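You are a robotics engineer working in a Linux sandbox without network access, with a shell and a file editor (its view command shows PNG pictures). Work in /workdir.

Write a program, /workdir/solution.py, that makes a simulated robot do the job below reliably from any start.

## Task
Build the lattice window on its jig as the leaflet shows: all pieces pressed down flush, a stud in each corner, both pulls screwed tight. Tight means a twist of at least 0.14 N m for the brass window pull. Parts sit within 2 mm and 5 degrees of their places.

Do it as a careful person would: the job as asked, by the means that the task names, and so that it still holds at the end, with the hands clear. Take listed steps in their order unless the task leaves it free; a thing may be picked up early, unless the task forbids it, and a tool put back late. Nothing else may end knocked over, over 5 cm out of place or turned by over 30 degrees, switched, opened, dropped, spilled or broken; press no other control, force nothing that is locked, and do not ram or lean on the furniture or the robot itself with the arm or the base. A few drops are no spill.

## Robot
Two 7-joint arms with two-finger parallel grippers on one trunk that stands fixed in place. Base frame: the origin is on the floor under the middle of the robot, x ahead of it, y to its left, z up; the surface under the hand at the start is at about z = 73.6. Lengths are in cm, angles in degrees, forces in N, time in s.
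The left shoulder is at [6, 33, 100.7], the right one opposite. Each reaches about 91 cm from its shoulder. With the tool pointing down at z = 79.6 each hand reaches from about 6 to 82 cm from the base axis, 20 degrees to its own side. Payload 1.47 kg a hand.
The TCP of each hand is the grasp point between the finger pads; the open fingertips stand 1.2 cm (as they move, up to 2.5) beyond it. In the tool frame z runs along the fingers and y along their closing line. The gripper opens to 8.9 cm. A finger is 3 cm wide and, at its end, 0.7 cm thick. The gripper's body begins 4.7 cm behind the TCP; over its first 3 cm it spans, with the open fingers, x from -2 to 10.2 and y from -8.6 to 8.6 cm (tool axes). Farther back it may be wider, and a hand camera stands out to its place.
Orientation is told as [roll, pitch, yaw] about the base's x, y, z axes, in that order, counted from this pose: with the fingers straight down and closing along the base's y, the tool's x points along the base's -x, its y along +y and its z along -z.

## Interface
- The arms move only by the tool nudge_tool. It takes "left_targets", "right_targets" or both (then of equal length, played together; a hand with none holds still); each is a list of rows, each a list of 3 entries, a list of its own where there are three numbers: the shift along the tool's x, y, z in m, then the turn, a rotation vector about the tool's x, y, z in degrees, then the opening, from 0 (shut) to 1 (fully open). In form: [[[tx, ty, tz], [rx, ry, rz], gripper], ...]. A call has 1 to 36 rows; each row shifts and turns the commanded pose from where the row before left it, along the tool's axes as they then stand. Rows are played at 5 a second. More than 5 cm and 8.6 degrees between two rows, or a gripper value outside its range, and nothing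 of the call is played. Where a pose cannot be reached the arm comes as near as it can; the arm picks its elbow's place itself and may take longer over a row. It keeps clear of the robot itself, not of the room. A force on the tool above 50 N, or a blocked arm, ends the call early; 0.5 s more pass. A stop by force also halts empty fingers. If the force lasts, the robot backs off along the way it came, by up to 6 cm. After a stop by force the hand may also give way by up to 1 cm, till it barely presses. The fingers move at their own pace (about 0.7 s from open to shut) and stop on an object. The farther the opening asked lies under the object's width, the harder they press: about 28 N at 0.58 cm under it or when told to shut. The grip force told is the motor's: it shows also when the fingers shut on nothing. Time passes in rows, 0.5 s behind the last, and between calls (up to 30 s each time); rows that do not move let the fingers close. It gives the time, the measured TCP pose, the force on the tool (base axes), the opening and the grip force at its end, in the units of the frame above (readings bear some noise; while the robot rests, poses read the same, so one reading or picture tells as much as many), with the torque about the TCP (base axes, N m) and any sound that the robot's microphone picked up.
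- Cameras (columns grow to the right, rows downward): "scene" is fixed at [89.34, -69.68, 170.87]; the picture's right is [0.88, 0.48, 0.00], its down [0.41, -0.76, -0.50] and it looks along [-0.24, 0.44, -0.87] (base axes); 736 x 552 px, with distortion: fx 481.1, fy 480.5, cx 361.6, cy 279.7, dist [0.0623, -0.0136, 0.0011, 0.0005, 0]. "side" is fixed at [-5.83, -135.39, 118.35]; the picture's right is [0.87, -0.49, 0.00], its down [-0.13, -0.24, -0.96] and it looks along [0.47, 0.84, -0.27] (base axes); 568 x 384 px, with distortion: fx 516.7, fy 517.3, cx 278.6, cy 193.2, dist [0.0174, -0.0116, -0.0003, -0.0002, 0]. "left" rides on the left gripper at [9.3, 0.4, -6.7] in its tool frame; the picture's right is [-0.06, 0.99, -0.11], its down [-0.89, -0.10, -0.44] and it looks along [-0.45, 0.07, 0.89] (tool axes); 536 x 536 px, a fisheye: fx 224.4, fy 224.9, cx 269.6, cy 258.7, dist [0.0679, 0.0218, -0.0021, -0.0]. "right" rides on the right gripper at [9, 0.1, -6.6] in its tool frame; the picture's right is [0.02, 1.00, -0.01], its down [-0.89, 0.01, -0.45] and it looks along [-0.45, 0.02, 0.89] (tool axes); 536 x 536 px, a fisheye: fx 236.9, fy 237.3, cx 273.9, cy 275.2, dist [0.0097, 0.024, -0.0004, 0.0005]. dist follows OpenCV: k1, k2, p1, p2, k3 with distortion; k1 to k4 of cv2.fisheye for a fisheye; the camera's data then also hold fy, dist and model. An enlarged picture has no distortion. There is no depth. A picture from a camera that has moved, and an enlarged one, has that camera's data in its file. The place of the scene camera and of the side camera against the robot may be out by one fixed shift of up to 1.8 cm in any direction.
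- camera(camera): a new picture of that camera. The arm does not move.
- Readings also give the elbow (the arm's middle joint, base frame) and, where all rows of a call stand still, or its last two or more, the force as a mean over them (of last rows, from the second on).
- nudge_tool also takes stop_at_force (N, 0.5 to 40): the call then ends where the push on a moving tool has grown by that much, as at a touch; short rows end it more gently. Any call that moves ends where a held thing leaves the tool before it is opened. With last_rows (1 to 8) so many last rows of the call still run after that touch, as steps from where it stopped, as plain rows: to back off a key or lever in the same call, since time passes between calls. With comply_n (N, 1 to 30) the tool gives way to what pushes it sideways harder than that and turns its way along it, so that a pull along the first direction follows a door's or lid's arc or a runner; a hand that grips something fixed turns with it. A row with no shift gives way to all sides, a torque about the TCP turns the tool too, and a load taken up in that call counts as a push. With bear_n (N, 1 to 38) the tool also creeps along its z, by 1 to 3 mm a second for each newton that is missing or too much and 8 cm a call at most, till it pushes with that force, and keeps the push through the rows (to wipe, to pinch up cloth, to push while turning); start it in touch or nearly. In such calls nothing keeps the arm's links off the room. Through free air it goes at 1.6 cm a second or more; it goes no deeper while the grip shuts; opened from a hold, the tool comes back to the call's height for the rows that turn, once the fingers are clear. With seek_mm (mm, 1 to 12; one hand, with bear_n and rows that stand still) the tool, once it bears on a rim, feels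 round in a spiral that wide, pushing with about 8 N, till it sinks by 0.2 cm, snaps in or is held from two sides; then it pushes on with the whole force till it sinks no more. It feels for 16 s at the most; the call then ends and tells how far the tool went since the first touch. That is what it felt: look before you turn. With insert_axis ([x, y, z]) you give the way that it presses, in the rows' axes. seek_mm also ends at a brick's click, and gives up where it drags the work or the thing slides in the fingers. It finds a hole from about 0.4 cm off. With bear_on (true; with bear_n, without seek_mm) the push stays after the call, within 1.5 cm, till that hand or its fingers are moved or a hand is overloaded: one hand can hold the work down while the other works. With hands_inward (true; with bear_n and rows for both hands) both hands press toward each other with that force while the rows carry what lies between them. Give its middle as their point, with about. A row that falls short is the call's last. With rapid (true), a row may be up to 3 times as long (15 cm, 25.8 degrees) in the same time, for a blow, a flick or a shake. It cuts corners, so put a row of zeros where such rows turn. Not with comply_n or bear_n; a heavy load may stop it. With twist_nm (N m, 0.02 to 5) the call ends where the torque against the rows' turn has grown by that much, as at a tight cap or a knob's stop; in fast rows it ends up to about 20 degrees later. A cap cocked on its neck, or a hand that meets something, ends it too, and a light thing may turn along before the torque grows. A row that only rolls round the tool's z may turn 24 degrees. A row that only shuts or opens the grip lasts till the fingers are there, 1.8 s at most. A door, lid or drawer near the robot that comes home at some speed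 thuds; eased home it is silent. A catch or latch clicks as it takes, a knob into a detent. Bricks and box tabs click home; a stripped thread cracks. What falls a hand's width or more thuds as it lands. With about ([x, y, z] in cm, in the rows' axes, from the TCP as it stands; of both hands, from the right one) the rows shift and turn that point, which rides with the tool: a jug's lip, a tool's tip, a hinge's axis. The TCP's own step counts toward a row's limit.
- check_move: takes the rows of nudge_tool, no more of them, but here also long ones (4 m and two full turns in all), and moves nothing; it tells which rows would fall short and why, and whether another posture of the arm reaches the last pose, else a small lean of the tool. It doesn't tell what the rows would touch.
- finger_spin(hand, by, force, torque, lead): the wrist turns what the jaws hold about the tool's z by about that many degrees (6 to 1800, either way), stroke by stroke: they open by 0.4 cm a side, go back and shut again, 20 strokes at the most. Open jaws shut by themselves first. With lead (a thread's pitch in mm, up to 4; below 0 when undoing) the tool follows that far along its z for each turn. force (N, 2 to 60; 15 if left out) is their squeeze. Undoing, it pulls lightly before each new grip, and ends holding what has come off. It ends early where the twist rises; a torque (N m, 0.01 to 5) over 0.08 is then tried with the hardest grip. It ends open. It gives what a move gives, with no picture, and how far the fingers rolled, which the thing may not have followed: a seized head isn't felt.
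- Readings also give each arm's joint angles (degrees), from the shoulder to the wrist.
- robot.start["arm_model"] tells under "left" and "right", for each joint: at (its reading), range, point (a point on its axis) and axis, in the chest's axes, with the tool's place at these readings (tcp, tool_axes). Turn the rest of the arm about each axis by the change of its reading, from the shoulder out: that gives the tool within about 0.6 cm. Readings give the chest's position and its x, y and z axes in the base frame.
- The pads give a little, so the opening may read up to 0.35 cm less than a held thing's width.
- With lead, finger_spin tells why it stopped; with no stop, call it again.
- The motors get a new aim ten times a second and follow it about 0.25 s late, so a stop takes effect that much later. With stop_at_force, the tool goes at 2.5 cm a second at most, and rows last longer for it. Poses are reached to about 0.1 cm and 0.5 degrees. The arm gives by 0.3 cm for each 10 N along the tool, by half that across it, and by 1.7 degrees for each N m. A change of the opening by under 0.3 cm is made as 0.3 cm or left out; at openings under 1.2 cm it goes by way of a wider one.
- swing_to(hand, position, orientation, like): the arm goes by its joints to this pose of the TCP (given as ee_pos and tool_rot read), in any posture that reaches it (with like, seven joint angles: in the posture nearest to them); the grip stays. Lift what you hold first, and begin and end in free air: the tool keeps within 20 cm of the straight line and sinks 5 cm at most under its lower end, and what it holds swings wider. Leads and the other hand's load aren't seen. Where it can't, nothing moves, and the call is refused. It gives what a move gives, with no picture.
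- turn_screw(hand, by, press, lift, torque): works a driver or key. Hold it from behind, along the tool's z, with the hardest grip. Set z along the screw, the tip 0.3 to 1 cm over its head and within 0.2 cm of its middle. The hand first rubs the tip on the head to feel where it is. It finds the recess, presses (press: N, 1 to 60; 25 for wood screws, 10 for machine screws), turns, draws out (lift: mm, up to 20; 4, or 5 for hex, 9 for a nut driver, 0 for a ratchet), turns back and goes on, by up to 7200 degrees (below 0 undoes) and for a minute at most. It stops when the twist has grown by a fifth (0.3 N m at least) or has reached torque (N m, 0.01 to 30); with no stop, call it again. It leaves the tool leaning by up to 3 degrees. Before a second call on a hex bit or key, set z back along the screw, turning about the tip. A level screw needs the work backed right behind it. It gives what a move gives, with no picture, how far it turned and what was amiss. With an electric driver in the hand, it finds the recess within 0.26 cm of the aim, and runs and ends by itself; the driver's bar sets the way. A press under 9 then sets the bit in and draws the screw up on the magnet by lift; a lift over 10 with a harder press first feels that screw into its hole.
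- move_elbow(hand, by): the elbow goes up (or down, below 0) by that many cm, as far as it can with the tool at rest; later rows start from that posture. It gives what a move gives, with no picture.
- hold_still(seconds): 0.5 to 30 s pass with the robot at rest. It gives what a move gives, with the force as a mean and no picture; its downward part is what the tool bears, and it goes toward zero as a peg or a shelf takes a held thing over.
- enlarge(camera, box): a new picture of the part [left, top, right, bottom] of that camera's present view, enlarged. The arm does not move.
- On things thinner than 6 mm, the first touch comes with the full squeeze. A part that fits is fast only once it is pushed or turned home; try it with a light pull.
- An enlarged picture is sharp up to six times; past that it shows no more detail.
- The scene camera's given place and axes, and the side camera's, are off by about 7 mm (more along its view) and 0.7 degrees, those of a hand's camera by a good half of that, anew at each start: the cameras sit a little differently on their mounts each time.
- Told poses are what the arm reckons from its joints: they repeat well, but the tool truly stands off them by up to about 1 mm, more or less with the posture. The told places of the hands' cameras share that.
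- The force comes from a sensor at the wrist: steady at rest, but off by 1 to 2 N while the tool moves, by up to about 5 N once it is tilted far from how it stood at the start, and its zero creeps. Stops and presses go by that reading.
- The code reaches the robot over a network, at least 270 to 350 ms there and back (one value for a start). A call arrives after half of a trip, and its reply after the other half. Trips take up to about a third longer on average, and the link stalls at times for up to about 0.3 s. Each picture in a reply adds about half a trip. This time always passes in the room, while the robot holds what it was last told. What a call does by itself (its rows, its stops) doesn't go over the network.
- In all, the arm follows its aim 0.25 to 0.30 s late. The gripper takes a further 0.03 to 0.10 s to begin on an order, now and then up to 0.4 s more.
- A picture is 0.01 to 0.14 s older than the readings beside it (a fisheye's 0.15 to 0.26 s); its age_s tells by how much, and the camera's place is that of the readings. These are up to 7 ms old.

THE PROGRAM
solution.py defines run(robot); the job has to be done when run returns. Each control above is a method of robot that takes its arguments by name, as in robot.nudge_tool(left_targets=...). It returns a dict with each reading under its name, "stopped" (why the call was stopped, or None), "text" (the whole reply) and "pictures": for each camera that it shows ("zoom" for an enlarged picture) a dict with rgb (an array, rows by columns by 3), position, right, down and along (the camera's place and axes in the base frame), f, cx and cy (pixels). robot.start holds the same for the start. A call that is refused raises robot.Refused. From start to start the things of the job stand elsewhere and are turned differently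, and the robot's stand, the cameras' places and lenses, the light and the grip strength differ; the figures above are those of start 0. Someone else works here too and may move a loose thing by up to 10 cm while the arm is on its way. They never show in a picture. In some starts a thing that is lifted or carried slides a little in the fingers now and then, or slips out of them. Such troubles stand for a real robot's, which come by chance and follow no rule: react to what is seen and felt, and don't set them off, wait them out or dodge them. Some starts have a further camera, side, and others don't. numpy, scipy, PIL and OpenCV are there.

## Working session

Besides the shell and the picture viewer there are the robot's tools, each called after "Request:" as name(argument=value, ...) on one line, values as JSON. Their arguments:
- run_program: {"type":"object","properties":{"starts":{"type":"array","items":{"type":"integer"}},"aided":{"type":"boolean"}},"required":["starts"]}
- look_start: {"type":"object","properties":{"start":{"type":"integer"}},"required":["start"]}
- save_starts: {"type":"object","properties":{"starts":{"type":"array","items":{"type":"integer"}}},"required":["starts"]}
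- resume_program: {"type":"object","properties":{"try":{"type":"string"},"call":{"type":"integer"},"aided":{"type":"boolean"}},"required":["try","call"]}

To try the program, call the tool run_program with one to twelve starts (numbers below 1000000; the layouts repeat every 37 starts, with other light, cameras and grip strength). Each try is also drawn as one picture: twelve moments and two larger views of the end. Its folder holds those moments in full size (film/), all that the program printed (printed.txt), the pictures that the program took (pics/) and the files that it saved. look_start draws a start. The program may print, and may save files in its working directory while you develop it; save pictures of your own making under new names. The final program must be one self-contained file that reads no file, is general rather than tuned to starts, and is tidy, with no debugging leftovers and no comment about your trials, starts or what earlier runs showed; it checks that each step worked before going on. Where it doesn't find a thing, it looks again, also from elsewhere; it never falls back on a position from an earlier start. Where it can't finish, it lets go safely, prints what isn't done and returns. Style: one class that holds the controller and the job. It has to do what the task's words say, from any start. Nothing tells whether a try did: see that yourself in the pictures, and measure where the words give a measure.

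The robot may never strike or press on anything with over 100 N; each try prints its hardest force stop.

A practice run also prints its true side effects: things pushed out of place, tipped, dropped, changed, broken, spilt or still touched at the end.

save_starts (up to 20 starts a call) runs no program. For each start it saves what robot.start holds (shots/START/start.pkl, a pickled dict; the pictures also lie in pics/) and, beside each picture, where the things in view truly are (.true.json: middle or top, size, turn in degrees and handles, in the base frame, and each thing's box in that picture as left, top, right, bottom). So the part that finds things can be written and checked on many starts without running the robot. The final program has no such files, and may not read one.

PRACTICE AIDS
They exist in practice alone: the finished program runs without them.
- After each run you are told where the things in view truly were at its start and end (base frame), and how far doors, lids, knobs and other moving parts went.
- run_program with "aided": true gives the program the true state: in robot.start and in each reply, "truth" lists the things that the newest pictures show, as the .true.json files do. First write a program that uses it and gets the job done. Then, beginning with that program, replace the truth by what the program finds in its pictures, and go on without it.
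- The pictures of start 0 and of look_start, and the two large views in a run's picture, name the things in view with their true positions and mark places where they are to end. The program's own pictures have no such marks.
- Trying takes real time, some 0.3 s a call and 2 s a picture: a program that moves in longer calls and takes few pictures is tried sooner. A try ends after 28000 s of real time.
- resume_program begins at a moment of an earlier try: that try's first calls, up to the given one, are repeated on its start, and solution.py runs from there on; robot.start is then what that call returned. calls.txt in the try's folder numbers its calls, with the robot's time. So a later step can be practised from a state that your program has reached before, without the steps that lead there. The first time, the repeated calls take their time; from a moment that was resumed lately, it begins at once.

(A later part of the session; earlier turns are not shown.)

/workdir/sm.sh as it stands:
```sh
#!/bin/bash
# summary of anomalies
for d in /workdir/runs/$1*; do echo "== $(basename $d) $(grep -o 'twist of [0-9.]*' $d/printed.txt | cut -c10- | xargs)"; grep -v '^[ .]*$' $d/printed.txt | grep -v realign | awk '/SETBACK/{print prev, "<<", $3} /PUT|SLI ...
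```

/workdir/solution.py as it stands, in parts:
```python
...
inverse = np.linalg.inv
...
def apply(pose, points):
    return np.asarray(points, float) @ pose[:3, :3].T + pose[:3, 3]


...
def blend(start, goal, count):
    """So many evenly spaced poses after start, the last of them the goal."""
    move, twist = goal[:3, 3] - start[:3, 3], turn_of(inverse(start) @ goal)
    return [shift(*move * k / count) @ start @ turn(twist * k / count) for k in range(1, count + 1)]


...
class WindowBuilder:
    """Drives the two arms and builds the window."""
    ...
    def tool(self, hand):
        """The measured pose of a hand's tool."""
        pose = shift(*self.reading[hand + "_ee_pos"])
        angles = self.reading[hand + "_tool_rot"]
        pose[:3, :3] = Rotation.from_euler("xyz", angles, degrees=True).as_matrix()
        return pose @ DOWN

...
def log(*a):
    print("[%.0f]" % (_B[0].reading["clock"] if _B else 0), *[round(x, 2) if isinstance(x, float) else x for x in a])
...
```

Request:
resume_program(try="057_start116", call=642, aided=true)

```text
start 116: the program ran to its end; ended at 1289 s after 81 calls; force stops 0; side effects: none; picture: runs/058_start116/film.png
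truly, at the start (base frame, cm): long frame piece middle [55.8, 28.9, 75.8], turned -13.0 degrees; long frame piece middle [54.8, -57.9, 75.8], turned -3.0 degrees; long lattice bar middle [49.7, -51.2, 75.8], turned 165.0 degrees; long lattice bar middle [61.0, 21.2, 75.8], turned 2.0 degrees; long lattice bar middle [50.3, -36.9, 75.8], turned 179.0 degrees; short frame piece middle [48.3, -46.1, 75.8], turned 169.0 degrees; short frame piece middle [54.5, 7.0, 75.8], turned -172.0 degrees; short lattice bar middle [52.8, -31.6, 75.8], turned 173.0 degrees; short lattice bar middle [52.6, -40.0, 75.8], turned -180.0 degrees; short lattice bar middle [68.4, 34.3, 75.8], turned -29.0 degrees; short lattice bar middle [58.0, -73.6, 75.8], turned -26.0 degrees; short lattice bar middle [57.2, 15.3, 75.8], turned -177.0 degrees; iron corner stud middle [39.6, 17.3, 76.4], turned 159.0 degrees; iron corner stud middle [56.1, 11.6, 76.4], turned 141.0 degrees; iron corner stud middle [34.9, -11.4, 76.4], turned -7.0 degrees; iron corner stud middle [35.1, -17.4, 76.4], turned 102.0 degrees
truly, at the end (base frame, cm): long frame piece middle [47.3, -13.3, 77.0], turned -96.0 degrees; long frame piece middle [66.8, -15.2, 77.0], turned 84.0 degrees; long lattice bar middle [61.6, -14.7, 77.0], turned -96.0 degrees; long lattice bar middle [57.0, -14.2, 77.0], turned -96.0 degrees; long lattice bar middle [52.5, -13.8, 77.0], turned -96.0 degrees; short frame piece middle [55.6, -28.0, 77.0], turned 174.0 degrees; short frame piece middle [58.4, -0.5, 77.0], turned 174.0 degrees; short lattice bar middle [57.1, -14.3, 77.0], turned 174.0 degrees; short lattice bar middle [56.6, -18.6, 77.0], turned 174.0 degrees; short lattice bar middle [57.9, -5.5, 77.0], turned -6.0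 degrees; short lattice bar middle [56.1, -23.0, 77.0], turned -6.0 degrees; short lattice bar middle [57.5, -9.8, 77.0], turned 174.0 degrees; iron corner stud middle [39.6, 17.3, 76.4], turned 159.0 degrees; iron corner stud middle [56.1, 11.6, 76.4], turned 141.0 degrees; iron corner stud middle [34.9, -11.4, 76.4], turned -7.0 degrees; iron corner stud middle [35.1, -17.4, 76.4], turned 102.0 degrees
[1158]   coarse
[1163]   elbow right [15.8, -62.6, -55.2, 159.3, -48.4, 50.2, -1.6] -> [-24.6, -39.7, -14.6, 162.4, 9.4, 36.3, -44.0] 
[1176]   coarse
[1179]   coarse
[1183]   coarse
[1186]   coarse
[1190] leaflet 0.39 71.92 -15.64 -8.25
[1190]   wood short lattice bar [86.35  2.74 74.87] 171.22 [0.17]
[1190]   wood short lattice bar [ 54.04 -26.9   78.51] 175.52 [0.57 0.8  0.98 0.76 0.65 0.55 0.41 0.85]
[1202]   elbow right [-15.7, 7.5, 42.1, 138.0, -51.3, 20.2, 71.6] -> [-15.7, 7.5, 42.0, 138.0, -51.2, 20.2, 71.5] 
[1204]   elbow right [-15.7, 7.5, 42.0, 138.0, -51.2, 20.2, 71.5] -> [-15.7, 7.5, 42.0, 138.0, -51.2, 20.2, 71.5] 
[1205]   elbow right [-15.7, 7.5, 42.0, 138.0, -51.2, 20.2, 71.5] -> [-15.7, 7.5, 42.0, 138.0, -51.2, 20.2, 71.5] 
[1209] inspect piece short lattice bar [ 54.12 -26.    78.49] [0.43 0.39 0.43 0.33 0.97 0.61 0.49 0.37 0.42 0.38 0.69 0.83] -> 1 [-0.01  1.   -0.02] view 10
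[1209] survey missing [] views 0
[1209] plan short lattice bar 7.98 [0. 0. 0.] 0
[1209] take short lattice bar right [-6.9  -0.19  0.9 ] 10 3.4
[1226]   closed  1.81 [ 0.02 -0.    0.04]
[1228]   in hand [-0.01 -0.   -0.  ] [-0.   -0.    0.05] 1.0
[1242]   handed left None [1.81, [0.2, -2.3, 2.3], 1.18, [-2.4, -0.7, -1.9]]
[1251]   in hand [ 0.17 -0.   -0.  ] [0.   0.   0.25] 1.0
[1251]   jig seen [ 0.05 -0.03  0.02] [-0.06  0.    0.  ] 0.68
[1258]   lowered left 0.03 [ 0.02 -0.04] [-0.2, -0.2, 0.8] None
[1267]   press left [7.5 0.  1.8] pitch 20.0 proud -0.08 [-1.4, 0.3, -0.7] None
Not built in: 4 x stud, 2 x pull.
```

```bash
cd /workdir; cat src/h_small.py; cat src/e_room.py
```

```text
    # ------------------------------------------------------------ the studs and pulls

    def turned_grasps(self, thing):
        """The ways in which either hand can take a stud or pull by its head, as it lies."""
        shape, obstacles, grasps = thing.shape, self.obstacles(thing), []
        for spin, pitch in itertools.product(range(0, 360, 15), range(-180, 180, 5)):
            frame = thing.pose @ tool_pose(shape.head * Z, spin, pitch)
            lean = angle_between(frame[:3, 2], -Z)
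            if lean > 63 or abs(frame[2, 1]) > 0.25:
                continue
            strains = {hand: self.strain(hand, frame @ shift(0, 0, -2)) for hand in HANDS}
            for side, depth in shape.grips if min(strains.values()) < np.inf else ():
                hold = tool_pose(shape.head * Z, 0, pitch) @ shift(-side, 0, depth - 2.5)
                pose = thing.pose @ turn(spin * Z) @ hold
                opening, play = self.best_opening(pose, shape.width + 0.1, obstacles)
                cost = 0.03 * lean + 6 * abs(frame[2, 1]) + self.head_cost(side, depth, play)
                grasps += [Record(hand=hand, reach=turn(spin * Z) @ hold, hold=hold, width=shape.width,
                                  opening=opening, cost=cost + strain + self.swing_cost(hand, pose))
                           for hand, strain in strains.items() if play > 0.04 and strain < np.inf]
        best = {}
        for grasp in sorted(grasps, key=lambda grasp: grasp.cost):
            best.setdefault((grasp.hand, grasp.hold.tobytes()), grasp)
        return list(best.values())

    def swing_cost(self, hand, pose):
        """A small cost for turning the camera away from pointing outwards."""
        return 0.004 * abs(heading(-apply(inverse(pose), self.shoulder(hand))))

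    def askew_grasps(self, thing):
        """Grasps at any angle to a lying stud or pull, good only for laying it down elsewhere."""
        obstacles, grasps = self.obstacles(thing), []
        points = corners_of(thing.shape, thing.pose)
        for yaw, pitch, (side, depth) in itertools.product(range(0, 360, 10), (0, 20), thing.shape.grips):
            pose = tool_pose(head_of(thing), yaw, pitch) @ shift(-side, 0, depth - 2.5)
            x, y, z = apply(inverse(pose), points).T
            between = y[(np.abs(x) < 1.7) & (z < 2.6)]
            pose, width = pose @ shift(0, (between.max() + between.min()) / 2, 0), np.ptp(between)
            opening, play = self.best_opening(pose, round(width, 1), obstacles)
            hold = inverse(thing.pose) @ pose
            cost = 0.03 * pitch + width + self.head_cost(side, depth, play)
            grasps += [Record(hand=hand, reach=hold, hold=hold, width=width, opening=opening,
                              cost=cost + self.strain(hand, pose) + self.swing_cost(hand, pose))
                       for hand in HANDS if play > 0.04]
        return sorted(grasps, key=lambda grasp: grasp.cost)

    def head_cost(self, side, depth, play):
        """A cost for taking a head near the edge of the pads, or with little room."""
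        return 0.8 * abs(side) + 3 * max(0, 0.6 - depth) + 40 * max(0, 0.45 - play) ** 2 + self.whim()

    def turned_plan(self, thing, grasps, targets):
        """The best grasp and target for a stud or pull; the fingers may stop it short of a seat."""
        obstacles, best = self.obstacles(thing), Record(cost=np.inf)
        seats = [(target, target.pose @ turn(spin * Z)) for target in targets for spin in target.spins]
        for grasp, (target, seat) in itertools.product(grasps, seats):
            if grasp.cost + target.cost >= best.cost:
                continue
            pose = seat @ grasp.hold
            short = max(0, target.surface + 0.17 - apply(pose, 2.5 * Z)[2] + 1.5 * abs(pose[2, 0]))
            pose, lean = raised(pose, short), np.degrees(np.arccos(np.clip(-pose[2, 2], -1, 1)))
            if short > target.leeway or lean > 63:
                continue
            cost = (grasp.cost + target.cost + 0.03 * lean + 2 * short
                    + self.strain(grasp.hand, pose) + self.swing_cost(grasp.hand, pose))
            if cost < best.cost:
                opening, play = self.best_opening(raised(pose, 0.2), round(grasp.width, 1) + 0.1, obstacles)
                cost += 40 * max(0, 0.35 - play) ** 2 + self.whim()
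                if cost < best.cost and play > 0.2:
                    best = Record(cost=cost, grasp=grasp, target=target, seat=raised(seat, short),
                                  short=short, opening=opening)
        return best

    def window_holes(self, shape):
        return [hole(shape, self.jig @ place, 0, place) for place in self.free(shape)]

    def rack_mouths(self):
        return [apply(rack.pose, top) for rack in self.loose(RACK) for top in RACK_HOLES]

    def in_rack(self, thing):
        return any(norm(apply(thing.pose, thing.shape.pin * Z) - top) < 0.7 for top in self.rack_mouths())

    def rack_holes(self, thing):
        """The rack's empty holes; none for a thing that is in one already."""
        heads = [head_of(other) for other in self.others(thing) if other.shape.turned]
        return [hole(thing.shape, shift(*top - thing.shape.pin * Z), 5 + 0.04 * abs(top[1]))
                for top in self.rack_mouths()
                if not self.in_rack(thing) and all(norm(head - top - Z) > 2.3 for head in heads)]

    def beds(self, thing):
        """Free spots to lay a stud or pull on its side, such that a leaning hand can take it up."""
        shape, obstacles, spots = thing.shape, self.obstacles(thing), []
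        leaning = tool_pose(shape.head * Z, 0, -35) @ shift(0.9, 0, -2.4)
        for x, y in itertools.product(range(-9, 4, 3), range(-42, 43, 3)):
            spot = apply(self.jig, [x, y, 0 if abs(y) < 17 else -BOARD])
            if gap_to(obstacles, spot + lathe((0, 0.3), (1.5, 0.3), (3, 0.3))) > 0.25:
                for yaw in range(0, 360, 30):
                    pose = axis_pose(shape, spot + 1.3 * Z, turn(yaw * Z)[:3, 0]) @ leaning
                    cost = min(self.strain(hand, pose) + 3 * self.swing_cost(hand, pose) for hand in HANDS)
                    if cost < 4 and gap_to(obstacles, apply(pose, hand_points(4.0))) > 0.5:
                        spots.append((cost + 0.04 * abs(y) + self.whim(), yaw, *spot))
        beds = []
        for (cost, yaw, *spot), tilt in itertools.product(sorted(spots)[:40], (90, 106)):
            pose = turn(yaw * Z) @ turn(tilt * Y) @ shift(0, 0, -shape.head)
            pose = shift(*spot) @ raised(pose, -corners_of(shape, pose)[:, 2].min())
            beds.append(Record(pose=pose, place=None, surface=spot[2], leeway=0.55, spins=(0, 180),
                               cost=12 + cost + 0.02 * tilt, mouth=None))
        return beds

    def next_move(self, thing, goals):
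        """A move into one of the goals, else to the rack, else onto its side for a better grasp."""
        grasps = self.turned_grasps(thing)
        plan = self.turned_plan(thing, grasps, goals + self.rack_holes(thing))
        if plan.cost > 16:
            grasps += self.askew_grasps(thing) if abs(thing.pose[2, 2]) < 0.95 else []
            plan = min(plan, self.turned_plan(thing, grasps, self.beds(thing)), key=lambda plan: plan.cost)
        return plan

    def skirt(self, hand, goal):
        """Carries a small part round the window, whose cells it could not be fetched out of."""
        start, end = apply(inverse(self.jig), [self.aim[hand][:3, 3], goal[:3, 3]])[:, :2]
        corners = [np.array([-14.5, side * 18.5]) for side in (1, -1)]
        beside = np.array([end[0], np.sign(end[1]) * 18.5])
        routes = [[*way, *last] for count in range(3) for way in itertools.permutations(corners, count)
                  for last in ([], [beside])]

        def length(route):
            legs = list(zip([start] + route, route + [end]))
            crossed = sum((np.abs(np.linspace(a, b, 40)) < [9, 12.5]).all(1).any() for a, b in legs)
            return sum(norm(b - a) + 1 for a, b in legs) + 100 * crossed

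        for point in min(routes, key=length):
            via = shift(*self.jig[:3, :2] @ (point - end)) @ goal
            via[2, 3] = self.table + 9
            if self.stretch(hand, via) < 64:
                self.travel(hand, via, step=3.0)

    def set_turned(self, thing, plan):
        """Carries a held stud or pull to its target and lets go; puts it back if it won't go in."""
        hand, hold, shape, target = plan.grasp.hand, plan.grasp.hold, thing.shape, plan.target
        seat, depth = plan.seat, shape.pin - plan.short
        if target.place is not None:
            seat = shift(*(self.jig @ target.place - target.pose)[:3, 3]) @ seat
            self.skirt(hand, seat @ hold)
        if self.travel(hand, raised(seat @ hold, depth + 2.2), step=3.0) or not self.holds(plan.grasp):
            return False
        if target.mouth is not None:
            mouth = apply(seat, depth * Z)
            view = self.look(hand, mouth + 1.5 * Z, 80)
            hidden = grown(silhouette(view, shape.solids, view.tool @ inverse(hold)), 4)
            seat = shift(*find_hole(view, mouth, hidden)) @ seat
            if target.place is not None:
                hold = raised(hold, self.touch_beside(hand, raised(seat @ hold, depth)))
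                hold = fit_held_turned(view, shape, hold)
        goal = seat @ hold
        self.settle(hand, raised(goal, depth + 0.5))
        if not self.holds(plan.grasp):
            return False
        threaded = shape is PULL and target.place is not None
        if not (threaded and self.dip(hand, raised(goal, depth - 0.16))):
            self.line(hand, goal, 0.2, rest=1, stop_at_force=4)
            log("  lowered", (self.tool(hand) - goal)[:3, 3], "of", depth, self.reading[hand + "_contact_force"])
            if target.mouth is not None and self.seek(hand, goal, min(0.55, depth - 0.2)) > depth - 0.2:
                self.put_back(hand, thing.pose @ plan.grasp.reach, plan.grasp.opening)
                return False
        held, plan.strayed = self.holds(plan.grasp), norm((self.tool(hand) - goal)[:2, 3]) > 0.45
        self.release(hand, plan.opening)
        thing.pose = raised(seat, -plan.short)
        return held

    def touch_beside(self, hand, pose):
        """Sets the tip of a held part on the wood beside its hole; gives how much too early it touches."""
        pose = pose @ shift(0, 0.8, 0)
        self.line(hand, raised(pose, 1.0), 0.5, rest=2)
        touched = self.line(hand, raised(pose, -0.6), 0.12, stop_at_force=3)
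        early = (self.tool(hand) - pose)[2, 3] if touched else 0.0
        log("  beside", early, bool(touched), self.force(hand))
        self.line(hand, raised(self.aim[hand], 0.8), 0.4)
        return early

    def dip(self, hand, pose):
        """Dips the tip of a held pull into its hole; tells whether it met nothing.

        It is best dropped from there: its thread catches with a jerk, which
        a firm grip would pass on to the window.
        """
        idle = self.force(hand)
        stopped = self.line(hand, pose, 0.17, rest=3, stop_at_force=4)
        log("  DIP", (self.tool(hand) - pose)[:3, 3], self.force(hand) - idle, bool(stopped))
        return not stopped and norm(self.force(hand) - idle) < 1.3

    def put_back(self, hand, pose, opening):
        """Sets what a hand holds down where it came from."""
        log("PUT BACK")
        self.skirt(hand, pose)
        self.travel(hand, raised(pose, 2.5))
        self.line(hand, pose, 0.2, stop_at_force=4)
        self.release(hand, opening)

    def move_turned(self, thing, plan):
        """Carries out a move of a stud or pull; tells whether it worked."""
        log("move", thing.shape.name, plan.cost, "from", head_of(thing), thing.pose[:3, 2], "to", plan.seat[:3, 3], plan.seat[:3, 2], plan.short, plan.opening)
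        moved = self.take(thing, plan.grasp) and self.set_turned(thing, plan)
        if moved and plan.target.place is not None and not plan.strayed:
            return self.fasten(thing, plan.target.place)
        return moved and self.inspect(thing) > FAINT or self.forget(thing)

    def fasten(self, thing, place):
        """Presses a stud home or screws a pull tight; tells whether it then is at its proper height."""
        thing.place, thing.pose = place, self.jig @ place
        if thing.shape is PULL and not self.screw(thing):
            return self.forget(thing)
        return not abs(self.press(thing, thing.shape.height * Z) + 0.08) > FLUSH or self.forget(thing)

    def add_turned(self, shape):
        """Moves one loose stud or pull on towards a hole in the window.

        A pull that already stands in its hole may have taken the thread, and is not lifted.
        """
        for thing, place in itertools.product(self.loose(shape), self.free(shape)):
            x, y, z = apply(inverse(self.jig @ place), head_of(thing)) - shape.head * Z
            if np.hypot(x, y) < 0.4 and z < (0.65 if shape is PULL else 1.1) and thing.pose[2, 2] > 0.96:
                log("LODGED", shape.name, x, y, z)
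                return self.fasten(thing, place)
        moves = [(thing, self.next_move(thing, self.window_holes(shape))) for thing in self.loose(shape)]
        thing, plan = min(moves, key=lambda move: move[1].cost)
        if plan.cost == np.inf:
            self.drag(thing)
            return self.forget(thing)
        return self.move_turned(thing, plan)

    def clearing_move(self):
        """A move of a stud or pull that stands on the jig or touches a loose piece, if there is one."""
        pieces = [part for thing in self.loose(*PIECES) for part in prisms_of(thing)]
        for thing in self.loose(PULL) + self.loose(STUD) if pieces else ():
            touching = gap_to(np.array(pieces), corners_of(thing.shape, thing.pose)) < 0.2
            if self.on_jig(thing) or touching and abs(thing.pose[2, 2]) > 0.3:
                plan = self.next_move(thing, [])
                if plan.cost < (np.inf if self.on_jig(thing) else 22):
                    return thing, plan
        return None
# ---------------------------------------------------------------- room for the hand

@functools.lru_cache(maxsize=None)
def hand_points(opening):
    """Points on the undersides of the fingers, gripper, camera and wrist, in the tool's frame."""
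    pad, tip = opening / 2, tip_depth(opening)
    across, links = np.linspace(-1.5, 1.5, 9), np.linspace(0, 1, 6)[:, None]
    side = np.vstack([
        box(across, (pad, pad + 0.35, pad + 0.7), (tip, tip - 0.55)),
        box(across, (pad, pad + 0.9, pad + 1.25), (tip - 1.1,)),
        box(across[::2], (pad, pad + 1.25), (tip - 2, tip - 3, tip - 4.3)),
        *[(1 - links) * [1.5 * x, pad + 1.5, tip - 4.3] + links * [x, 6.3 + 0.26 * opening, tip - 7.4]
          for x in (-1, 1)]])
    return np.vstack([side, side * [1, -1, 1],
                      box((-2, 0, 2), np.linspace(-5.5, 5.5, 7), (-4.8,)),
                      box((-5.2,), (-1.7, 0, 1.7), (-9, -13.5)),
                      box((9.2, 10.2), (-1.6, 0, 1.6), (-5.9,)),
                      box((7.6, 11.7), (-1.6, 0, 1.6), (-7.9,)),
                      lathe((5.5, -19), (6.5, -24), (6.5, -28))[::2]])


def prism(middle, direction, half_length, half_width, radius, top):
    """An obstacle: a rounded rectangle that stands on the table."""
    yaw = np.radians(heading(direction))
    return [*middle[:2], np.cos(yaw), np.sin(yaw), half_length, half_width, radius, top]


def prisms_of(thing):
    shape, pose = thing.shape, thing.pose
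    if shape.turned:
        return [prism(apply(pose, solid).mean(0), pose[:3, 2],
                      np.ptp(solid[:, 2]) / 2 * norm(pose[:2, 2]) * 0.6, 0, solid[:, 0].max(),
                      apply(pose, solid)[:, 2].max()) for solid in shape.solids]
    across = np.cross(Z, pose[:3, 0])
    cuts = np.linspace(-0.5, 0.5, 2 if abs(pose[2, 0]) < 0.01 else 7) * shape.length
    parts = [apply(pose, box(ends, (-shape.width / 2, shape.width / 2), (0, shape.height)))
             for ends in zip(cuts, cuts[1:])]
    return [prism(part.mean(0), pose[:3, 0], (cuts[1] - cuts[0]) / 2, np.ptp(part @ across) / 2,
                  0, part[:, 2].max()) for part in parts]


def jig_prisms(jig):
    solids = GUIDES.solids + [box((-12.2, 12.2), (-16.2, 16.2), (0,))]
    return [prism(apply(jig, solid).mean(0), jig[:3, 0], *np.ptp(solid[:, :2], axis=0) / 2,
                  0, apply(jig, solid)[:, 2].max()) for solid in solids]


def gap_to(prisms, points):
    """The least distance of points from obstacles, below zero inside one; 3 cm at the most."""
    points = points[points[:, 2] < prisms[:, 7].max() + 3]
    if not len(points):
        return 3.0
    middle = points[:, :2].mean(0)
    span = norm(points[:, :2] - middle, axis=1).max() + norm(prisms[:, 4:6], axis=1) + 4
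    x, y, cos, sin, length, width, radius, top = prisms[norm(prisms[:, :2] - middle, axis=1) < span].T
    dx, dy, above = points[:, :1] - x, points[:, 1:2] - y, points[:, 2:] - top
    a, b = np.abs(dx * cos + dy * sin) - length, np.abs(dy * cos - dx * sin) - width
    beside = np.hypot(np.maximum(a, 0), np.maximum(b, 0)) + np.minimum(np.maximum(a, b), 0) - radius
    gaps = np.hypot(np.maximum(beside, 0), np.maximum(above, 0)) + np.minimum(np.maximum(beside, above), 0)
    return float(gaps.min(initial=3.0))


def backed(pose, distance):
    """A tool's pose raised along its finger pads, as nearly straight up as they allow."""
    up = Z - pose[2, 1] * pose[:3, 1]
    return shift(*distance * up / norm(up)) @ pose


def bar_grasp(along, yaw, pitch, depth, top=HEIGHT):
    """The tool's pose in a piece's frame, its lowest corner so deep under the piece's top."""
    tip = [along, 0, top - depth + 1.5 * np.sin(np.radians(pitch))]
    return tool_pose(tip, yaw, pitch) @ shift(0, 0, -2.5)


def hole(shape, pose, cost, place=None):
    """A target for a stud or pull, from the pose that it has when seated there."""
    mouth = apply(pose, shape.pin * Z)
    return Record(pose=pose, place=place, mouth=mouth, surface=mouth[2], leeway=shape.pin - 0.5,
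                  spins=range(0, 360, 15), cost=cost)


def tipped(shape, pose, angle):
    """A piece's pose when it is tipped over one of its long lower edges."""
    edge = -np.sign(angle) * shape.width / 2
    return pose @ shift(0, edge, 0) @ turn(angle * X) @ shift(0, -edge, 0)
```

```bash
cd /workdir && grep -h -B3 "held thing left" runs/0{44,47,50,53,55,57}_*/printed.txt | grep -v "^--" | python3 -c "
import sys,re
L=[l for l in sys.stdin]
name=None;t0=None
out=[]
for l in L:
    m=re.match(r'\[(\d+)\] take (.*?) (left|right)',l)
    if m: name=m[2]
    m=re.match(r'\[(\d+)\]   closed',l)
    if m: t0=int(m[1])
    m=re.match(r'\[(\d+)\]   STOP.*held thing.*?\[(.*?)\] \[(.*?)\]',l)
    if m: out.append((name,int(m[1])-t0 if t0 else None,round(float(m[2].split()[2])),round(sum(float(x)**2 for x in m[3].split()[:2])**.5))); name=t0=None
print(len(out)); print(sorted(out,key=str))
"
```

```text
49
[('long frame piece', 2, 8, 1), ('long frame piece', 2, 8, 29), ('long frame piece', 3, 9, 0), ('long frame piece', 3, 9, 0), ('long frame piece', 4, 9, 19), ('long frame piece', 6, 8, 0), ('long frame piece', 7, 8, 0), ('long lattice bar', 1, 8, 0), ('long lattice bar', 2, 6, 0), ('long lattice bar', 2, 7, 0), ('long lattice bar', 2, 8, 0), ('long lattice bar', 3, 8, 0), ('long lattice bar', 3, 8, 0), ('long lattice bar', 4, 9, 18), ('long lattice bar', 4, 9, 37), ('long lattice bar', 8, 8, 0), ('pull', 2, 10, 0), ('pull', 2, 10, 0), ('pull', 2, 10, 0), ('pull', 3, 8, 0), ('pull', 5, 9, 3), ('pull', 8, 6, 0), ('short frame piece', 2, 8, 0), ('short frame piece', 2, 8, 0), ('short frame piece', 2, 8, 20), ('short frame piece', 2, 9, 0), ('short frame piece', 3, 9, 52), ('short frame piece', 6, 9, 8), ('short lattice bar', 2, 7, 0), ('short lattice bar', 2, 8, 0), ('short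 lattice bar', 2, 8, 0), ('short lattice bar', 3, 8, 0), ('short lattice bar', 3, 8, 28), ('short lattice bar', 3, 8, 33), ('short lattice bar', 3, 9, 0), ('short lattice bar', 3, 9, 30), ('short lattice bar', 4, 9, 8), ('short lattice bar', 5, 9, 11), ('short lattice bar', 5, 9, 12), ('short lattice bar', 5, 9, 22), ('short lattice bar', 5, 9, 26), ('short lattice bar', 5, 9, 8), ('stud', 5, 9, 3), (None, 2, 9, 0), (None, 3, 7, 0), (None, 4, 9, 2), (None, 5, 17, 24), (None, 8, 6, 0), (None, 9, 6, 0)]
```

```bash
cd /workdir && cat > x_drop.py <<'EOF'


_rng = np.random.default_rng()
_take, _play0 = WindowBuilder.take, WindowBuilder.play
def _take2(self, thing, grasp):
    self._drop = False
    r = _take(self, thing, grasp)
    self._drop = r and self.setbacks == 0 and _rng.uniform() < (0.25 if thing.shape.turned else 0.4)
    return r
def _play2(self, hand, poses, **o):
    if getattr(self, "_drop", False) and not o and len(poses) > 5 and self.opening[hand] == 0:
        self._drop = False
        k = int(_rng.uniform(0.35, 0.95) * (len(poses) - 2)) + 1
        r = _play0(self, hand, poses[:k])
        if r: return r
        self.opening[hand] = self.reading[hand + "_width"] + 0.9
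        _play0(self, hand, [poses[k - 1]] + blend(poses[k - 1], poses[k], 3))
        self.opening[hand] = 0.0
        _play0(self, hand, [self.aim[hand]] * 2)
        log("TESTDROP", apply(inverse(self.jig), self.tool(hand)[:3, 3]))
        return "test drop"
    return _play0(self, hand, poses, **o)
WindowBuilder.take, WindowBuilder.play = _take2, _play2
EOF
cat build.sh; ./build.sh x_drop.py; python3 -m pyflakes solution.py | head; cat sm.sh
```

```text
#!/bin/bash
# usage: build.sh [extra-main.py [checkpoint.pkl]]  (dev build with logging)
cd /workdir; cat src/*.py $1 devhooks.py > solution.py
[ -n "$2" ] && echo "_CK='$(base64 -w0 $2)'" >> solution.py
python3 -m py_compile solution.py
#!/bin/bash
# summary of anomalies
for d in /workdir/runs/$1*; do echo "== $(basename $d) $(grep -o 'twist of [0-9.]*' $d/printed.txt | cut -c10- | xargs)"; grep -v '^[ .]*$' $d/printed.txt | grep -v realign | awk '/SETBACK/{print prev, "<<", $3} /PUT|SLID|ENDS|DRAG|DOUBT|LODGED|Not built|missing \[\(|handed|Error|refused/{print} /lowered left/{if ($4>0.6) print} /touch.*,/{print} /press/{for(i=1;i<NF;i++) if($i=="proud" && ($(i+1)>0.15||$(i+1)<-0.22)) print} {prev=substr($0,1,90)}' | cut -c1-${2:-110} | head -${3:-14}; done
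python3.13: No module named pyflakes
```

Request:
run_program(starts=[115,117,118,119,120,121,122,123], aided=true)

```text
start 115: the program ran to its end; ended at 2499 s after 1231 calls; force stops 0; side effects: none; picture: runs/059_start115/film.png
truly, at the start (base frame, cm): long frame piece middle [71.9, 9.9, 73.9], turned -9.0 degrees; long frame piece middle [77.6, 37.0, 73.9], turned 23.0 degrees; long lattice bar middle [70.1, 15.2, 73.9], turned 171.0 degrees; long lattice bar middle [69.3, 25.9, 73.9], turned -13.0 degrees; long lattice bar middle [67.5, -50.0, 73.9], turned 171.0 degrees; short frame piece middle [60.7, -29.5, 73.9], turned 172.0 degrees; short frame piece middle [64.0, 21.2, 73.9], turned -1.0 degrees; short lattice bar middle [64.8, -40.4, 73.9], turned -5.0 degrees; short lattice bar middle [65.9, -43.9, 73.9], turned -4.0 degrees; short lattice bar middle [61.1, -35.3, 73.9], turned -174.0 degrees; short lattice bar middle [65.4, -53.1, 73.9], turned -11.0 degrees; short lattice bar middle [54.5, -64.9, 73.9], turned -164.0 degrees; iron corner stud middle [57.3, -6.0, 74.5], turned -7.0 degrees; iron corner stud middle [52.1, 9.5, 74.5], turned -136.0 degrees; iron corner stud middle [47.7, 3.4, 74.5], turned 20.0 degrees; iron corner stud middle [48.0, -12.5, 74.5], turned 0.0 degrees
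truly, at the end (base frame, cm): long frame piece middle [80.0, -10.7, 75.1], turned 88.0 degrees; long frame piece middle [60.4, -9.8, 75.1], turned -92.0 degrees; long lattice bar middle [74.8, -10.4, 75.1], turned -92.0 degrees; long lattice bar middle [65.6, -10.0, 75.1], turned -92.0 degrees; long lattice bar middle [70.2, -10.2, 75.1], turned 88.0 degrees; short frame piece middle [69.7, -24.0, 75.1], turned 177.0 degrees; short frame piece middle [70.9, 3.5, 75.1], turned -3.0 degrees; short lattice bar middle [70.4, -5.8, 75.1], turned -3.0 degrees; short lattice bar middle [70.3, -10.2, 75.1], turned -3.0 degrees; short lattice bar middle [70.6, -1.4, 75.1], turned 177.0 degrees; short lattice bar middle [70.1, -14.6, 75.1], turned -2.0 degrees; short lattice bar middle [69.9, -19.0, 75.1], turned 177.0 degrees; iron corner stud middle [80.6, 3.1, 75.9], turned -16.0 degrees; iron corner stud middle [79.5, -24.4, 75.9], turned -138.0 degrees; iron corner stud middle [59.9, -23.6, 75.9], turned -12.0 degrees; iron corner stud middle [61.0, 4.0, 75.9], turned 10.0 degrees
ealign [-0.42 -0.1  -0.24]
The window is built.
                                                                                                                                                                                                                                                                                                                                                                                                                                                                                                                                                                                                                                                                                                                                                                                                                                                                                                                                                                                                                                                                                                                                                                                                                                                                                                     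                                                                                                                                                                                                                                                                                                                                                                                                                                                                                                                                                                                                                                                                                                                                                                                                                                                                                                                                                                                                                                                                                                                                                                                                                                             .

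start 117: the program ran to its end; ended at 1363 s after 862 calls; force stops 1, the hardest at 50 N; side effects: none; picture: runs/059_start117/film.png
truly, at the start (base frame, cm): long frame piece middle [61.2, -41.0, 75.4], turned 35.0 degrees; long frame piece middle [52.6, 29.9, 75.4], turned 1.0 degrees; long lattice bar middle [55.0, 37.1, 75.4], turned -4.0 degrees; long lattice bar middle [55.8, 49.9, 75.4], turned 2.0 degrees; long lattice bar middle [58.7, 42.8, 75.4], turned 3.0 degrees; short frame piece middle [49.3, 22.5, 75.4], turned -167.0 degrees; short frame piece middle [55.8, -24.3, 75.4], turned -2.0 degrees; short lattice bar middle [60.1, -57.8, 75.4], turned -7.0 degrees; short lattice bar middle [55.2, -31.4, 75.4], turned -4.0 degrees; short lattice bar middle [35.7, -23.7, 75.4], turned -83.0 degrees; short lattice bar middle [61.6, -17.4, 75.4], turned -6.0 degrees; short lattice bar middle [42.3, -34.6, 75.4], turned -75.0 degrees; iron corner stud middle [55.9, 21.6, 75.9], turned -140.0 degrees; iron corner stud middle [35.4, 18.5, 75.9], turned -22.0 degrees; iron corner stud middle [35.8, -2.3, 75.9], turned -140.0 degrees; iron corner stud middle [44.7, -4.2, 75.9], turned -70.0 degrees
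truly, at the end (base frame, cm): long frame piece middle [48.3, 1.7, 76.6], turned 91.0 degrees; long frame piece middle [67.9, 2.1, 76.6], turned -89.0 degrees; long lattice bar middle [53.5, 1.8, 76.6], turned -89.0 degrees; long lattice bar middle [58.1, 1.9, 76.6], turned -89.0 degrees; long lattice bar middle [62.7, 2.0, 76.6], turned -89.0 degrees; short frame piece middle [57.8, 15.7, 76.6], turned -179.0 degrees; short frame piece middle [58.4, -12.0, 76.6], turned 1.0 degrees; short lattice bar middle [60.1, -57.8, 75.4], turned -7.0 degrees; short lattice bar middle [55.2, -31.4, 75.4], turned -4.0 degrees; short lattice bar middle [35.7, -23.7, 75.4], turned -83.0 degrees; short lattice bar middle [61.6, -17.4, 75.4], turned -6.0 degrees; short lattice bar middle [42.3, -34.6, 75.4], turned -75.0 degrees; iron corner stud middle [55.6, 21.5, 75.9], turned -141.0 degrees; iron corner stud middle [35.4, 18.5, 75.9], turned -22.0 degrees; iron corner stud middle [35.8, -2.3, 75.9], turned -140.0 degrees; iron corner stud middle [44.7, -4.2, 75.9], turned -70.0 degrees
ece, 5 x short lattice bar, 4 x stud, 2 x pull.
                                                                                                                                                                                                                                                                                                                                                                                                                                                                                                                                                                                                                                                                                                                                                                                                                                                                                                                                                                                                                                                                                                                                                                                                                                                                                                        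                                                                                                                                                                                                                                                                                                                                                                                                                                                                                                                                                                                                                                                                                                                                                                                                                                                                                                                                                                                                                                                                                                                                                                                                                                          .

start 118: the program ran to its end; ended at 2704 s after 1398 calls; force stops 0; side effects: none; picture: runs/059_start118/film.png
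truly, at the start (base frame, cm): long frame piece middle [72.4, 25.1, 74.6], turned 5.0 degrees; long frame piece middle [61.7, 31.5, 74.6], turned 10.0 degrees; long lattice bar middle [64.2, 54.1, 74.6], turned -12.0 degrees; long lattice bar middle [61.6, 43.4, 74.6], turned -2.0 degrees; long lattice bar middle [67.7, -47.4, 74.6], turned 177.0 degrees; short frame piece middle [71.7, -31.5, 74.6], turned -6.0 degrees; short frame piece middle [65.8, -19.1, 74.6], turned 0.0 degrees; short lattice bar middle [60.8, -26.8, 74.6], turned -6.0 degrees; short lattice bar middle [66.6, -14.9, 74.6], turned 175.0 degrees; short lattice bar middle [61.7, 35.7, 74.6], turned 7.0 degrees; short lattice bar middle [65.9, -38.8, 74.6], turned 5.0 degrees; short lattice bar middle [74.0, -41.8, 74.6], turned 11.0 degrees; iron corner stud middle [47.6, 14.3, 75.2], turned -146.0 degrees; iron corner stud middle [56.7, -0.4, 75.2], turned 7.0 degrees; iron corner stud middle [55.9, -8.1, 75.2], turned -60.0 degrees; iron corner stud middle [49.8, -11.0, 75.2], turned 99.0 degrees
truly, at the end (base frame, cm): long frame piece middle [59.8, 6.1, 75.8], turned -88.0 degrees; long frame piece middle [79.4, 6.8, 75.8], turned -88.0 degrees; long lattice bar middle [69.6, 6.4, 75.8], turned -88.0 degrees; long lattice bar middle [74.2, 6.6, 75.8], turned -88.0 degrees; long lattice bar middle [65.0, 6.3, 75.8], turned -88.0 degrees; short frame piece middle [69.2, 20.2, 75.8], turned 2.0 degrees; short frame piece middle [70.1, -7.3, 75.8], turned 2.0 degrees; short lattice bar middle [69.6, 6.4, 75.8], turned 2.0 degrees; short lattice bar middle [69.4, 10.8, 75.8], turned -178.0 degrees; short lattice bar middle [69.3, 15.2, 75.8], turned 2.0 degrees; short lattice bar middle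 [69.7, 2.0, 75.8], turned 2.0 degrees; short lattice bar middle [69.9, -2.3, 75.8], turned 2.0 degrees; iron corner stud middle [79.9, -7.0, 76.6], turned -104.0 degrees; iron corner stud middle [59.3, 19.9, 76.6], turned -7.0 degrees; iron corner stud middle [79.0, 20.6, 76.6], turned -61.0 degrees; iron corner stud middle [60.3, -7.7, 76.6], turned 78.0 degrees
ealign [-0.27 -0.01 -0.32]
The window is built.
                                                                                                                                                                                                                                                                                                                                                                                                                                                                                                                                                                                                                                                                                                                                                                                                                                                                                                                                                                                                                                                                                                                                                                                                                                                                                                                                                                                                                                                                                                                                                                                                                                                                                                                                                                                                                                                                                                                                                                                                                                                                 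                                                                                                                                                                                                                                                                                                                                                                                                                                                                                 .

start 119: the program ran to its end; ended at 5187 s after 3103 calls; force stops 0; side effects: lw stud on the floor; picture: runs/059_start119/film.png
truly, at the start (base frame, cm): long frame piece middle [66.4, -59.0, 75.4], turned 142.0 degrees; long frame piece middle [68.4, 24.0, 75.4], turned 170.0 degrees; long lattice bar middle [69.7, -38.0, 75.4], turned 175.0 degrees; long lattice bar middle [70.4, 17.9, 75.4], turned 170.0 degrees; long lattice bar middle [68.5, 32.4, 75.4], turned -17.0 degrees; short frame piece middle [71.6, 43.7, 75.4], turned -169.0 degrees; short frame piece middle [76.0, 34.8, 75.4], turned 167.0 degrees; short lattice bar middle [71.0, -33.5, 75.4], turned -1.0 degrees; short lattice bar middle [67.6, -22.1, 75.4], turned 180.0 degrees; short lattice bar middle [67.1, -41.3, 75.4], turned -6.0 degrees; short lattice bar middle [68.7, -48.1, 75.4], turned -11.0 degrees; short lattice bar middle [72.9, -28.8, 75.4], turned 174.0 degrees; iron corner stud middle [52.7, -3.6, 75.9], turned -9.0 degrees; iron corner stud middle [60.3, -10.5, 75.9], turned -36.0 degrees; iron corner stud middle [54.2, 14.3, 75.9], turned 144.0 degrees; iron corner stud middle [55.4, -30.5, 75.9], turned 111.0 degrees
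truly, at the end (base frame, cm): long frame piece middle [84.1, -4.1, 76.6], turned -92.0 degrees; long frame piece middle [64.5, -3.5, 76.6], turned -92.0 degrees; long lattice bar middle [78.9, -4.0, 76.6], turned -92.0 degrees; long lattice bar middle [69.7, -3.6, 76.6], turned 88.0 degrees; long lattice bar middle [74.3, -3.8, 76.6], turned -92.0 degrees; short frame piece middle [74.8, 10.0, 76.6], turned 178.0 degrees; short frame piece middle [73.8, -17.6, 76.6], turned 178.0 degrees; short lattice bar middle [74.3, -3.8, 76.6], turned -2.0 degrees; short lattice bar middle [74.6, 5.0, 76.6], turned 178.0 degrees; short lattice bar middle [74.1, -8.2, 76.6], turned -2.0 degrees; short lattice bar middle [74.0, -12.6, 76.6], turned -2.0 degrees; short lattice bar middle [74.4, 0.6, 76.6], turned 178.0 degrees; iron corner stud middle [37.3, -49.0, 1.9], turned 52.0 degrees; iron corner stud middle [65.0, 10.3, 77.3], turned -39.0 degrees; iron corner stud middle [64.0, -17.2, 77.3], turned 115.0 degrees; iron corner stud middle [83.6, -17.9, 77.3], turned 134.0 degrees
 -0.09  0.13]
Not built in: 1 x stud, 2 x pull.
                                                                                                                                                                                                                                                                                                                                                                                                                                                                                                                                                                                                                                                                                                                                                                                                                                                                                                                                                                                                                                                                                                                                                                                                                                                                                                         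                                                                                                                                                                                                                                                                                                                                                                                                                                                                                                                                                                                                                                                                                                                                                                                                                                                                                                                                                                                                                                                                                                                                                                                                                                         .

start 120: the program ran to its end; ended at 2062 s after 994 calls; force stops 0; side effects: none; picture: runs/059_start120/film.png
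truly, at the start (base frame, cm): long frame piece middle [69.5, -55.5, 75.7], turned 5.0 degrees; long frame piece middle [62.0, 24.0, 75.7], turned -179.0 degrees; long lattice bar middle [84.2, -46.8, 75.7], turned -166.0 degrees; long lattice bar middle [67.9, 17.4, 75.7], turned -168.0 degrees; long lattice bar middle [66.3, 11.4, 75.7], turned -177.0 degrees; short frame piece middle [70.0, -61.4, 75.7], turned -179.0 degrees; short frame piece middle [60.2, 33.2, 75.7], turned -7.0 degrees; short lattice bar middle [45.0, -36.0, 75.7], turned 88.0 degrees; short lattice bar middle [62.7, -40.8, 75.7], turned -17.0 degrees; short lattice bar middle [61.5, 28.5, 75.7], turned -2.0 degrees; short lattice bar middle [63.7, -36.8, 75.7], turned 160.0 degrees; short lattice bar middle [63.3, -27.4, 75.7], turned -174.0 degrees; iron corner stud middle [47.7, 9.7, 76.3], turned 10.0 degrees; iron corner stud middle [52.2, -11.6, 76.3], turned -77.0 degrees; iron corner stud middle [52.6, -22.4, 76.3], turned -90.0 degrees; iron corner stud middle [50.3, 18.2, 76.3], turned -26.0 degrees
truly, at the end (base frame, cm): long frame piece middle [75.0, -8.1, 76.9], turned 92.0 degrees; long frame piece middle [55.4, -8.7, 76.9], turned 92.0 degrees; long lattice bar middle [69.8, -8.3, 76.9], turned -88.0 degrees; long lattice bar middle [60.6, -8.5, 76.9], turned 92.0 degrees; long lattice bar middle [65.2, -8.4, 76.9], turned 92.0 degrees; short frame piece middle [65.7, -22.2, 76.9], turned -178.0 degrees; short frame piece middle [64.8, 5.4, 76.9], turned 2.0 degrees; short lattice bar middle [65.2, -8.4, 76.9], turned -178.0 degrees; short lattice bar middle [65.5, -17.2, 76.9], turned 2.0 degrees; short lattice bar middle [65.0, 0.4, 76.9], turned 2.0 degrees;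 short lattice bar middle [65.4, -12.8, 76.9], turned -178.0 degrees; short lattice bar middle [65.1, -4.0, 76.9], turned -178.0 degrees; iron corner stud middle [55.0, 5.1, 77.7], turned 13.0 degrees; iron corner stud middle [75.4, -21.9, 77.7], turned -79.0 degrees; iron corner stud middle [74.6, 5.6, 77.7], turned -90.0 degrees; iron corner stud middle [55.9, -22.5, 77.7], turned -51.0 degrees
0.01 [-1.1, 0.8, 0.6] None
The window is built.
                                                                                                                                                                                                                                                                                                                                                                                                                                                                                                                                                                                                                                                                                                                                                                                                                                                                                                                                                                                                                                                                                                                                                                                                                                                                                                                                                                                                                                                                                                                                                                                                                                                                                                                                                                                                                                                                                                                                                                                                                                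                                                                                                                                                                                                                                                                                                                                                                                                                                                                                                                  .

start 121: the program ran to its end; ended at 3552 s after 1643 calls; force stops 0; side effects: none; picture: runs/059_start121/film.png
truly, at the start (base frame, cm): long frame piece middle [65.0, 29.9, 75.7], turned 8.0 degrees; long frame piece middle [62.8, 35.2, 75.7], turned 10.0 degrees; long lattice bar middle [75.9, 49.5, 75.7], turned -171.0 degrees; long lattice bar middle [75.1, -37.9, 75.7], turned 1.0 degrees; long lattice bar middle [70.9, 58.1, 75.7], turned 165.0 degrees; short frame piece middle [71.9, -11.3, 75.7], turned 15.0 degrees; short frame piece middle [67.9, -27.0, 75.7], turned 179.0 degrees; short lattice bar middle [73.4, -22.8, 75.7], turned -8.0 degrees; short lattice bar middle [72.8, -16.3, 75.7], turned -173.0 degrees; short lattice bar middle [68.2, -31.8, 75.7], turned 6.0 degrees; short lattice bar middle [62.9, 40.8, 75.7], turned -175.0 degrees; short lattice bar middle [76.0, -45.3, 75.7], turned 160.0 degrees; iron corner stud middle [48.9, 6.1, 76.3], turned 35.0 degrees; iron corner stud middle [54.9, 16.1, 76.3], turned 174.0 degrees; iron corner stud middle [47.7, -2.9, 76.3], turned 93.0 degrees; iron corner stud middle [55.7, -13.1, 76.3], turned -107.0 degrees
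truly, at the end (base frame, cm): long frame piece middle [78.5, 9.7, 76.9], turned -85.0 degrees; long frame piece middle [59.0, 8.1, 76.9], turned -85.0 degrees; long lattice bar middle [73.3, 9.2, 76.9], turned 95.0 degrees; long lattice bar middle [64.1, 8.5, 76.9], turned 95.0 degrees; long lattice bar middle [68.7, 8.9, 76.9], turned 95.0 degrees; short frame piece middle [67.7, 22.6, 76.9], turned 5.0 degrees; short frame piece middle [69.8, -4.9, 76.9], turned -176.0 degrees; short lattice bar middle [68.4, 13.2, 76.9], turned 5.0 degrees; short lattice bar middle [68.7, 8.9, 76.9], turned -175.0 degrees; short lattice bar middle [69.1, 4.5, 76.9], turned 5.0 degrees; short lattice bar middle [68.0, 17.6, 76.9], turned -175.0 degrees; short lattice bar middle [69.4, 0.1, 76.9], turned -175.0 degrees; iron corner stud middle [79.6, -4.1, 77.7], turned 68.0 degrees; iron corner stud middle [77.4, 23.4, 77.7], turned 158.0 degrees; iron corner stud middle [60.0, -5.6, 77.7], turned 103.0 degrees; iron corner stud middle [57.9, 21.8, 77.7], turned -75.0 degrees
.01 [-0.2, -1.0, 2.9] None
The window is built.
                                                                                                                                                                                                                                                                                                                                                                                                                                                                                                                                                                                                                                                                                                                                                                                                                                                                                                                                                                                                                                                                                                                                                                                                                                                                                                                    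                                                                                                                                                                                                                                                                                                                                                                                                                                                                                                                                                                                                                                                                                                                                                                                                                                                                                                                                                                                                                                                                                                                                                                                                                              .

start 122: the program ran to its end; ended at 2783 s after 1386 calls; force stops 0; side effects: none; picture: runs/059_start122/film.png
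truly, at the start (base frame, cm): long frame piece middle [51.9, 18.5, 75.0], turned 2.0 degrees; long frame piece middle [51.8, 24.7, 75.0], turned -175.0 degrees; long lattice bar middle [55.1, 29.3, 75.0], turned 7.0 degrees; long lattice bar middle [55.2, -49.3, 75.0], turned -11.0 degrees; long lattice bar middle [65.8, -31.3, 75.0], turned -7.0 degrees; short frame piece middle [58.6, -22.7, 75.0], turned -12.0 degrees; short frame piece middle [53.1, 36.3, 75.0], turned 12.0 degrees; short lattice bar middle [54.2, -57.2, 75.0], turned 179.0 degrees; short lattice bar middle [62.5, 33.9, 75.0], turned 8.0 degrees; short lattice bar middle [56.7, -42.4, 75.0], turned 6.0 degrees; short lattice bar middle [59.0, -37.6, 75.0], turned 3.0 degrees; short lattice bar middle [65.5, -46.8, 75.0], turned 175.0 degrees; iron corner stud middle [38.2, -9.5, 75.6], turned 154.0 degrees; iron corner stud middle [37.6, -2.0, 75.6], turned 43.0 degrees; iron corner stud middle [36.6, 12.8, 75.6], turned 73.0 degrees; iron corner stud middle [53.6, -27.0, 75.6], turned 117.0 degrees
truly, at the end (base frame, cm): long frame piece middle [70.3, -1.5, 76.2], turned -87.0 degrees; long frame piece middle [50.7, -2.4, 76.2], turned 93.0 degrees; long lattice bar middle [60.5, -2.0, 76.2], turned -87.0 degrees; long lattice bar middle [55.9, -2.2, 76.2], turned 93.0 degrees; long lattice bar middle [65.1, -1.7, 76.2], turned 93.0 degrees; short frame piece middle [61.1, -15.7, 76.2], turned -177.0 degrees; short frame piece middle [59.9, 11.8, 76.2], turned 3.0 degrees; short lattice bar middle [60.9, -10.7, 76.2], turned -177.0 degrees; short lattice bar middle [60.1, 6.8, 76.2], turned 3.0 degrees; short lattice bar middle [60.5, -2.0, 76.2], turned 3.0 degrees; short lattice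 bar middle [60.3, 2.4, 76.2], turned 3.0 degrees; short lattice bar middle [60.7, -6.4, 76.2], turned -177.0 degrees; iron corner stud middle [51.3, -16.1, 77.0], turned 137.0 degrees; iron corner stud middle [70.9, -15.3, 77.0], turned 12.0 degrees; iron corner stud middle [50.0, 11.4, 77.0], turned 75.0 degrees; iron corner stud middle [69.6, 12.3, 77.0], turned -114.0 degrees
 0.06 [0.4, 0.2, 1.0] None
The window is built.
                                                                                                                                                                                                                                                                                                                                                                                                                                                                                                                                                                                                                                                                                                                                                                                                                                                                                                                                                                                                                                                                                                                                                                                                                                                                                                                                                                                                                                                                                                                                                                                                                                                                                                                                                                                                                                                                                                                                                                                                                                                 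                                                                                                                                                                                                                                                                                                                                                                                                                                                                                                 .

start 123: the program ran to its end; ended at 2357 s after 1238 calls; force stops 0; side effects: none; picture: runs/059_start123/film.png
truly, at the start (base frame, cm): long frame piece middle [65.4, -41.3, 74.9], turned -9.0 degrees; long frame piece middle [65.2, -12.5, 74.9], turned -179.0 degrees; long lattice bar middle [65.9, -35.9, 74.9], turned 178.0 degrees; long lattice bar middle [60.2, -47.4, 74.9], turned -5.0 degrees; long lattice bar middle [60.8, 31.8, 74.9], turned 1.0 degrees; short frame piece middle [57.6, 49.3, 74.9], turned 178.0 degrees; short frame piece middle [59.0, -17.7, 74.9], turned 0.0 degrees; short lattice bar middle [62.7, -23.1, 74.9], turned 2.0 degrees; short lattice bar middle [61.8, 42.3, 74.9], turned -172.0 degrees; short lattice bar middle [58.5, -31.5, 74.9], turned 0.0 degrees; short lattice bar middle [63.1, 36.9, 74.9], turned 180.0 degrees; short lattice bar middle [72.6, 27.9, 74.9], turned -174.0 degrees; iron corner stud middle [52.3, 21.9, 75.4], turned 128.0 degrees; iron corner stud middle [44.0, 9.3, 75.4], turned -106.0 degrees; iron corner stud middle [53.6, 3.7, 75.4], turned -76.0 degrees; iron corner stud middle [59.9, -27.3, 75.4], turned -95.0 degrees
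truly, at the end (base frame, cm): long frame piece middle [56.6, 7.1, 76.1], turned 91.0 degrees; long frame piece middle [76.2, 7.2, 76.1], turned 91.0 degrees; long lattice bar middle [66.4, 7.2, 76.1], turned -89.0 degrees; long lattice bar middle [61.8, 7.1, 76.1], turned 91.0 degrees; long lattice bar middle [71.0, 7.2, 76.1], turned 91.0 degrees; short frame piece middle [66.2, 20.9, 76.1], turned -180.0 degrees; short frame piece middle [66.6, -6.6, 76.1], turned 0.0 degrees; short lattice bar middle [66.4, 2.8, 76.1], turned 1.0 degrees; short lattice bar middle [66.5, -1.6, 76.1], turned 1.0 degrees; short lattice bar middle [66.3, 15.9, 76.1], turned 0.0 degrees; short lattice bar middle [66.3, 11.5, 76.1], turned -179.0 degrees; short lattice bar middle [66.4, 7.1, 76.1], turned -179.0 degrees; iron corner stud middle [76.0, 21.0, 76.8], turned 118.0 degrees; iron corner stud middle [56.4, 20.8, 76.8], turned -79.0 degrees; iron corner stud middle [76.4, -6.6, 76.8], turned -63.0 degrees; iron corner stud middle [56.8, -6.7, 76.8], turned -64.0 degrees
0.01 [-0.1, 0.3, 1.3] None
The window is built.
                                                                                                                                                                                                                                                                                                                                                                                                                                                                                                                                                                                                                                                                                                                                                                                                                                                                                                                                                                                                                                                                                                                                                                                                                                                                                                                      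                                                                                                                                                                                                                                                                                                                                                                                                                                                                                                                                                                                                                                                                                                                                                                                                                                                                                                                                                                                                                                                                                                                                                                                                                            .
```

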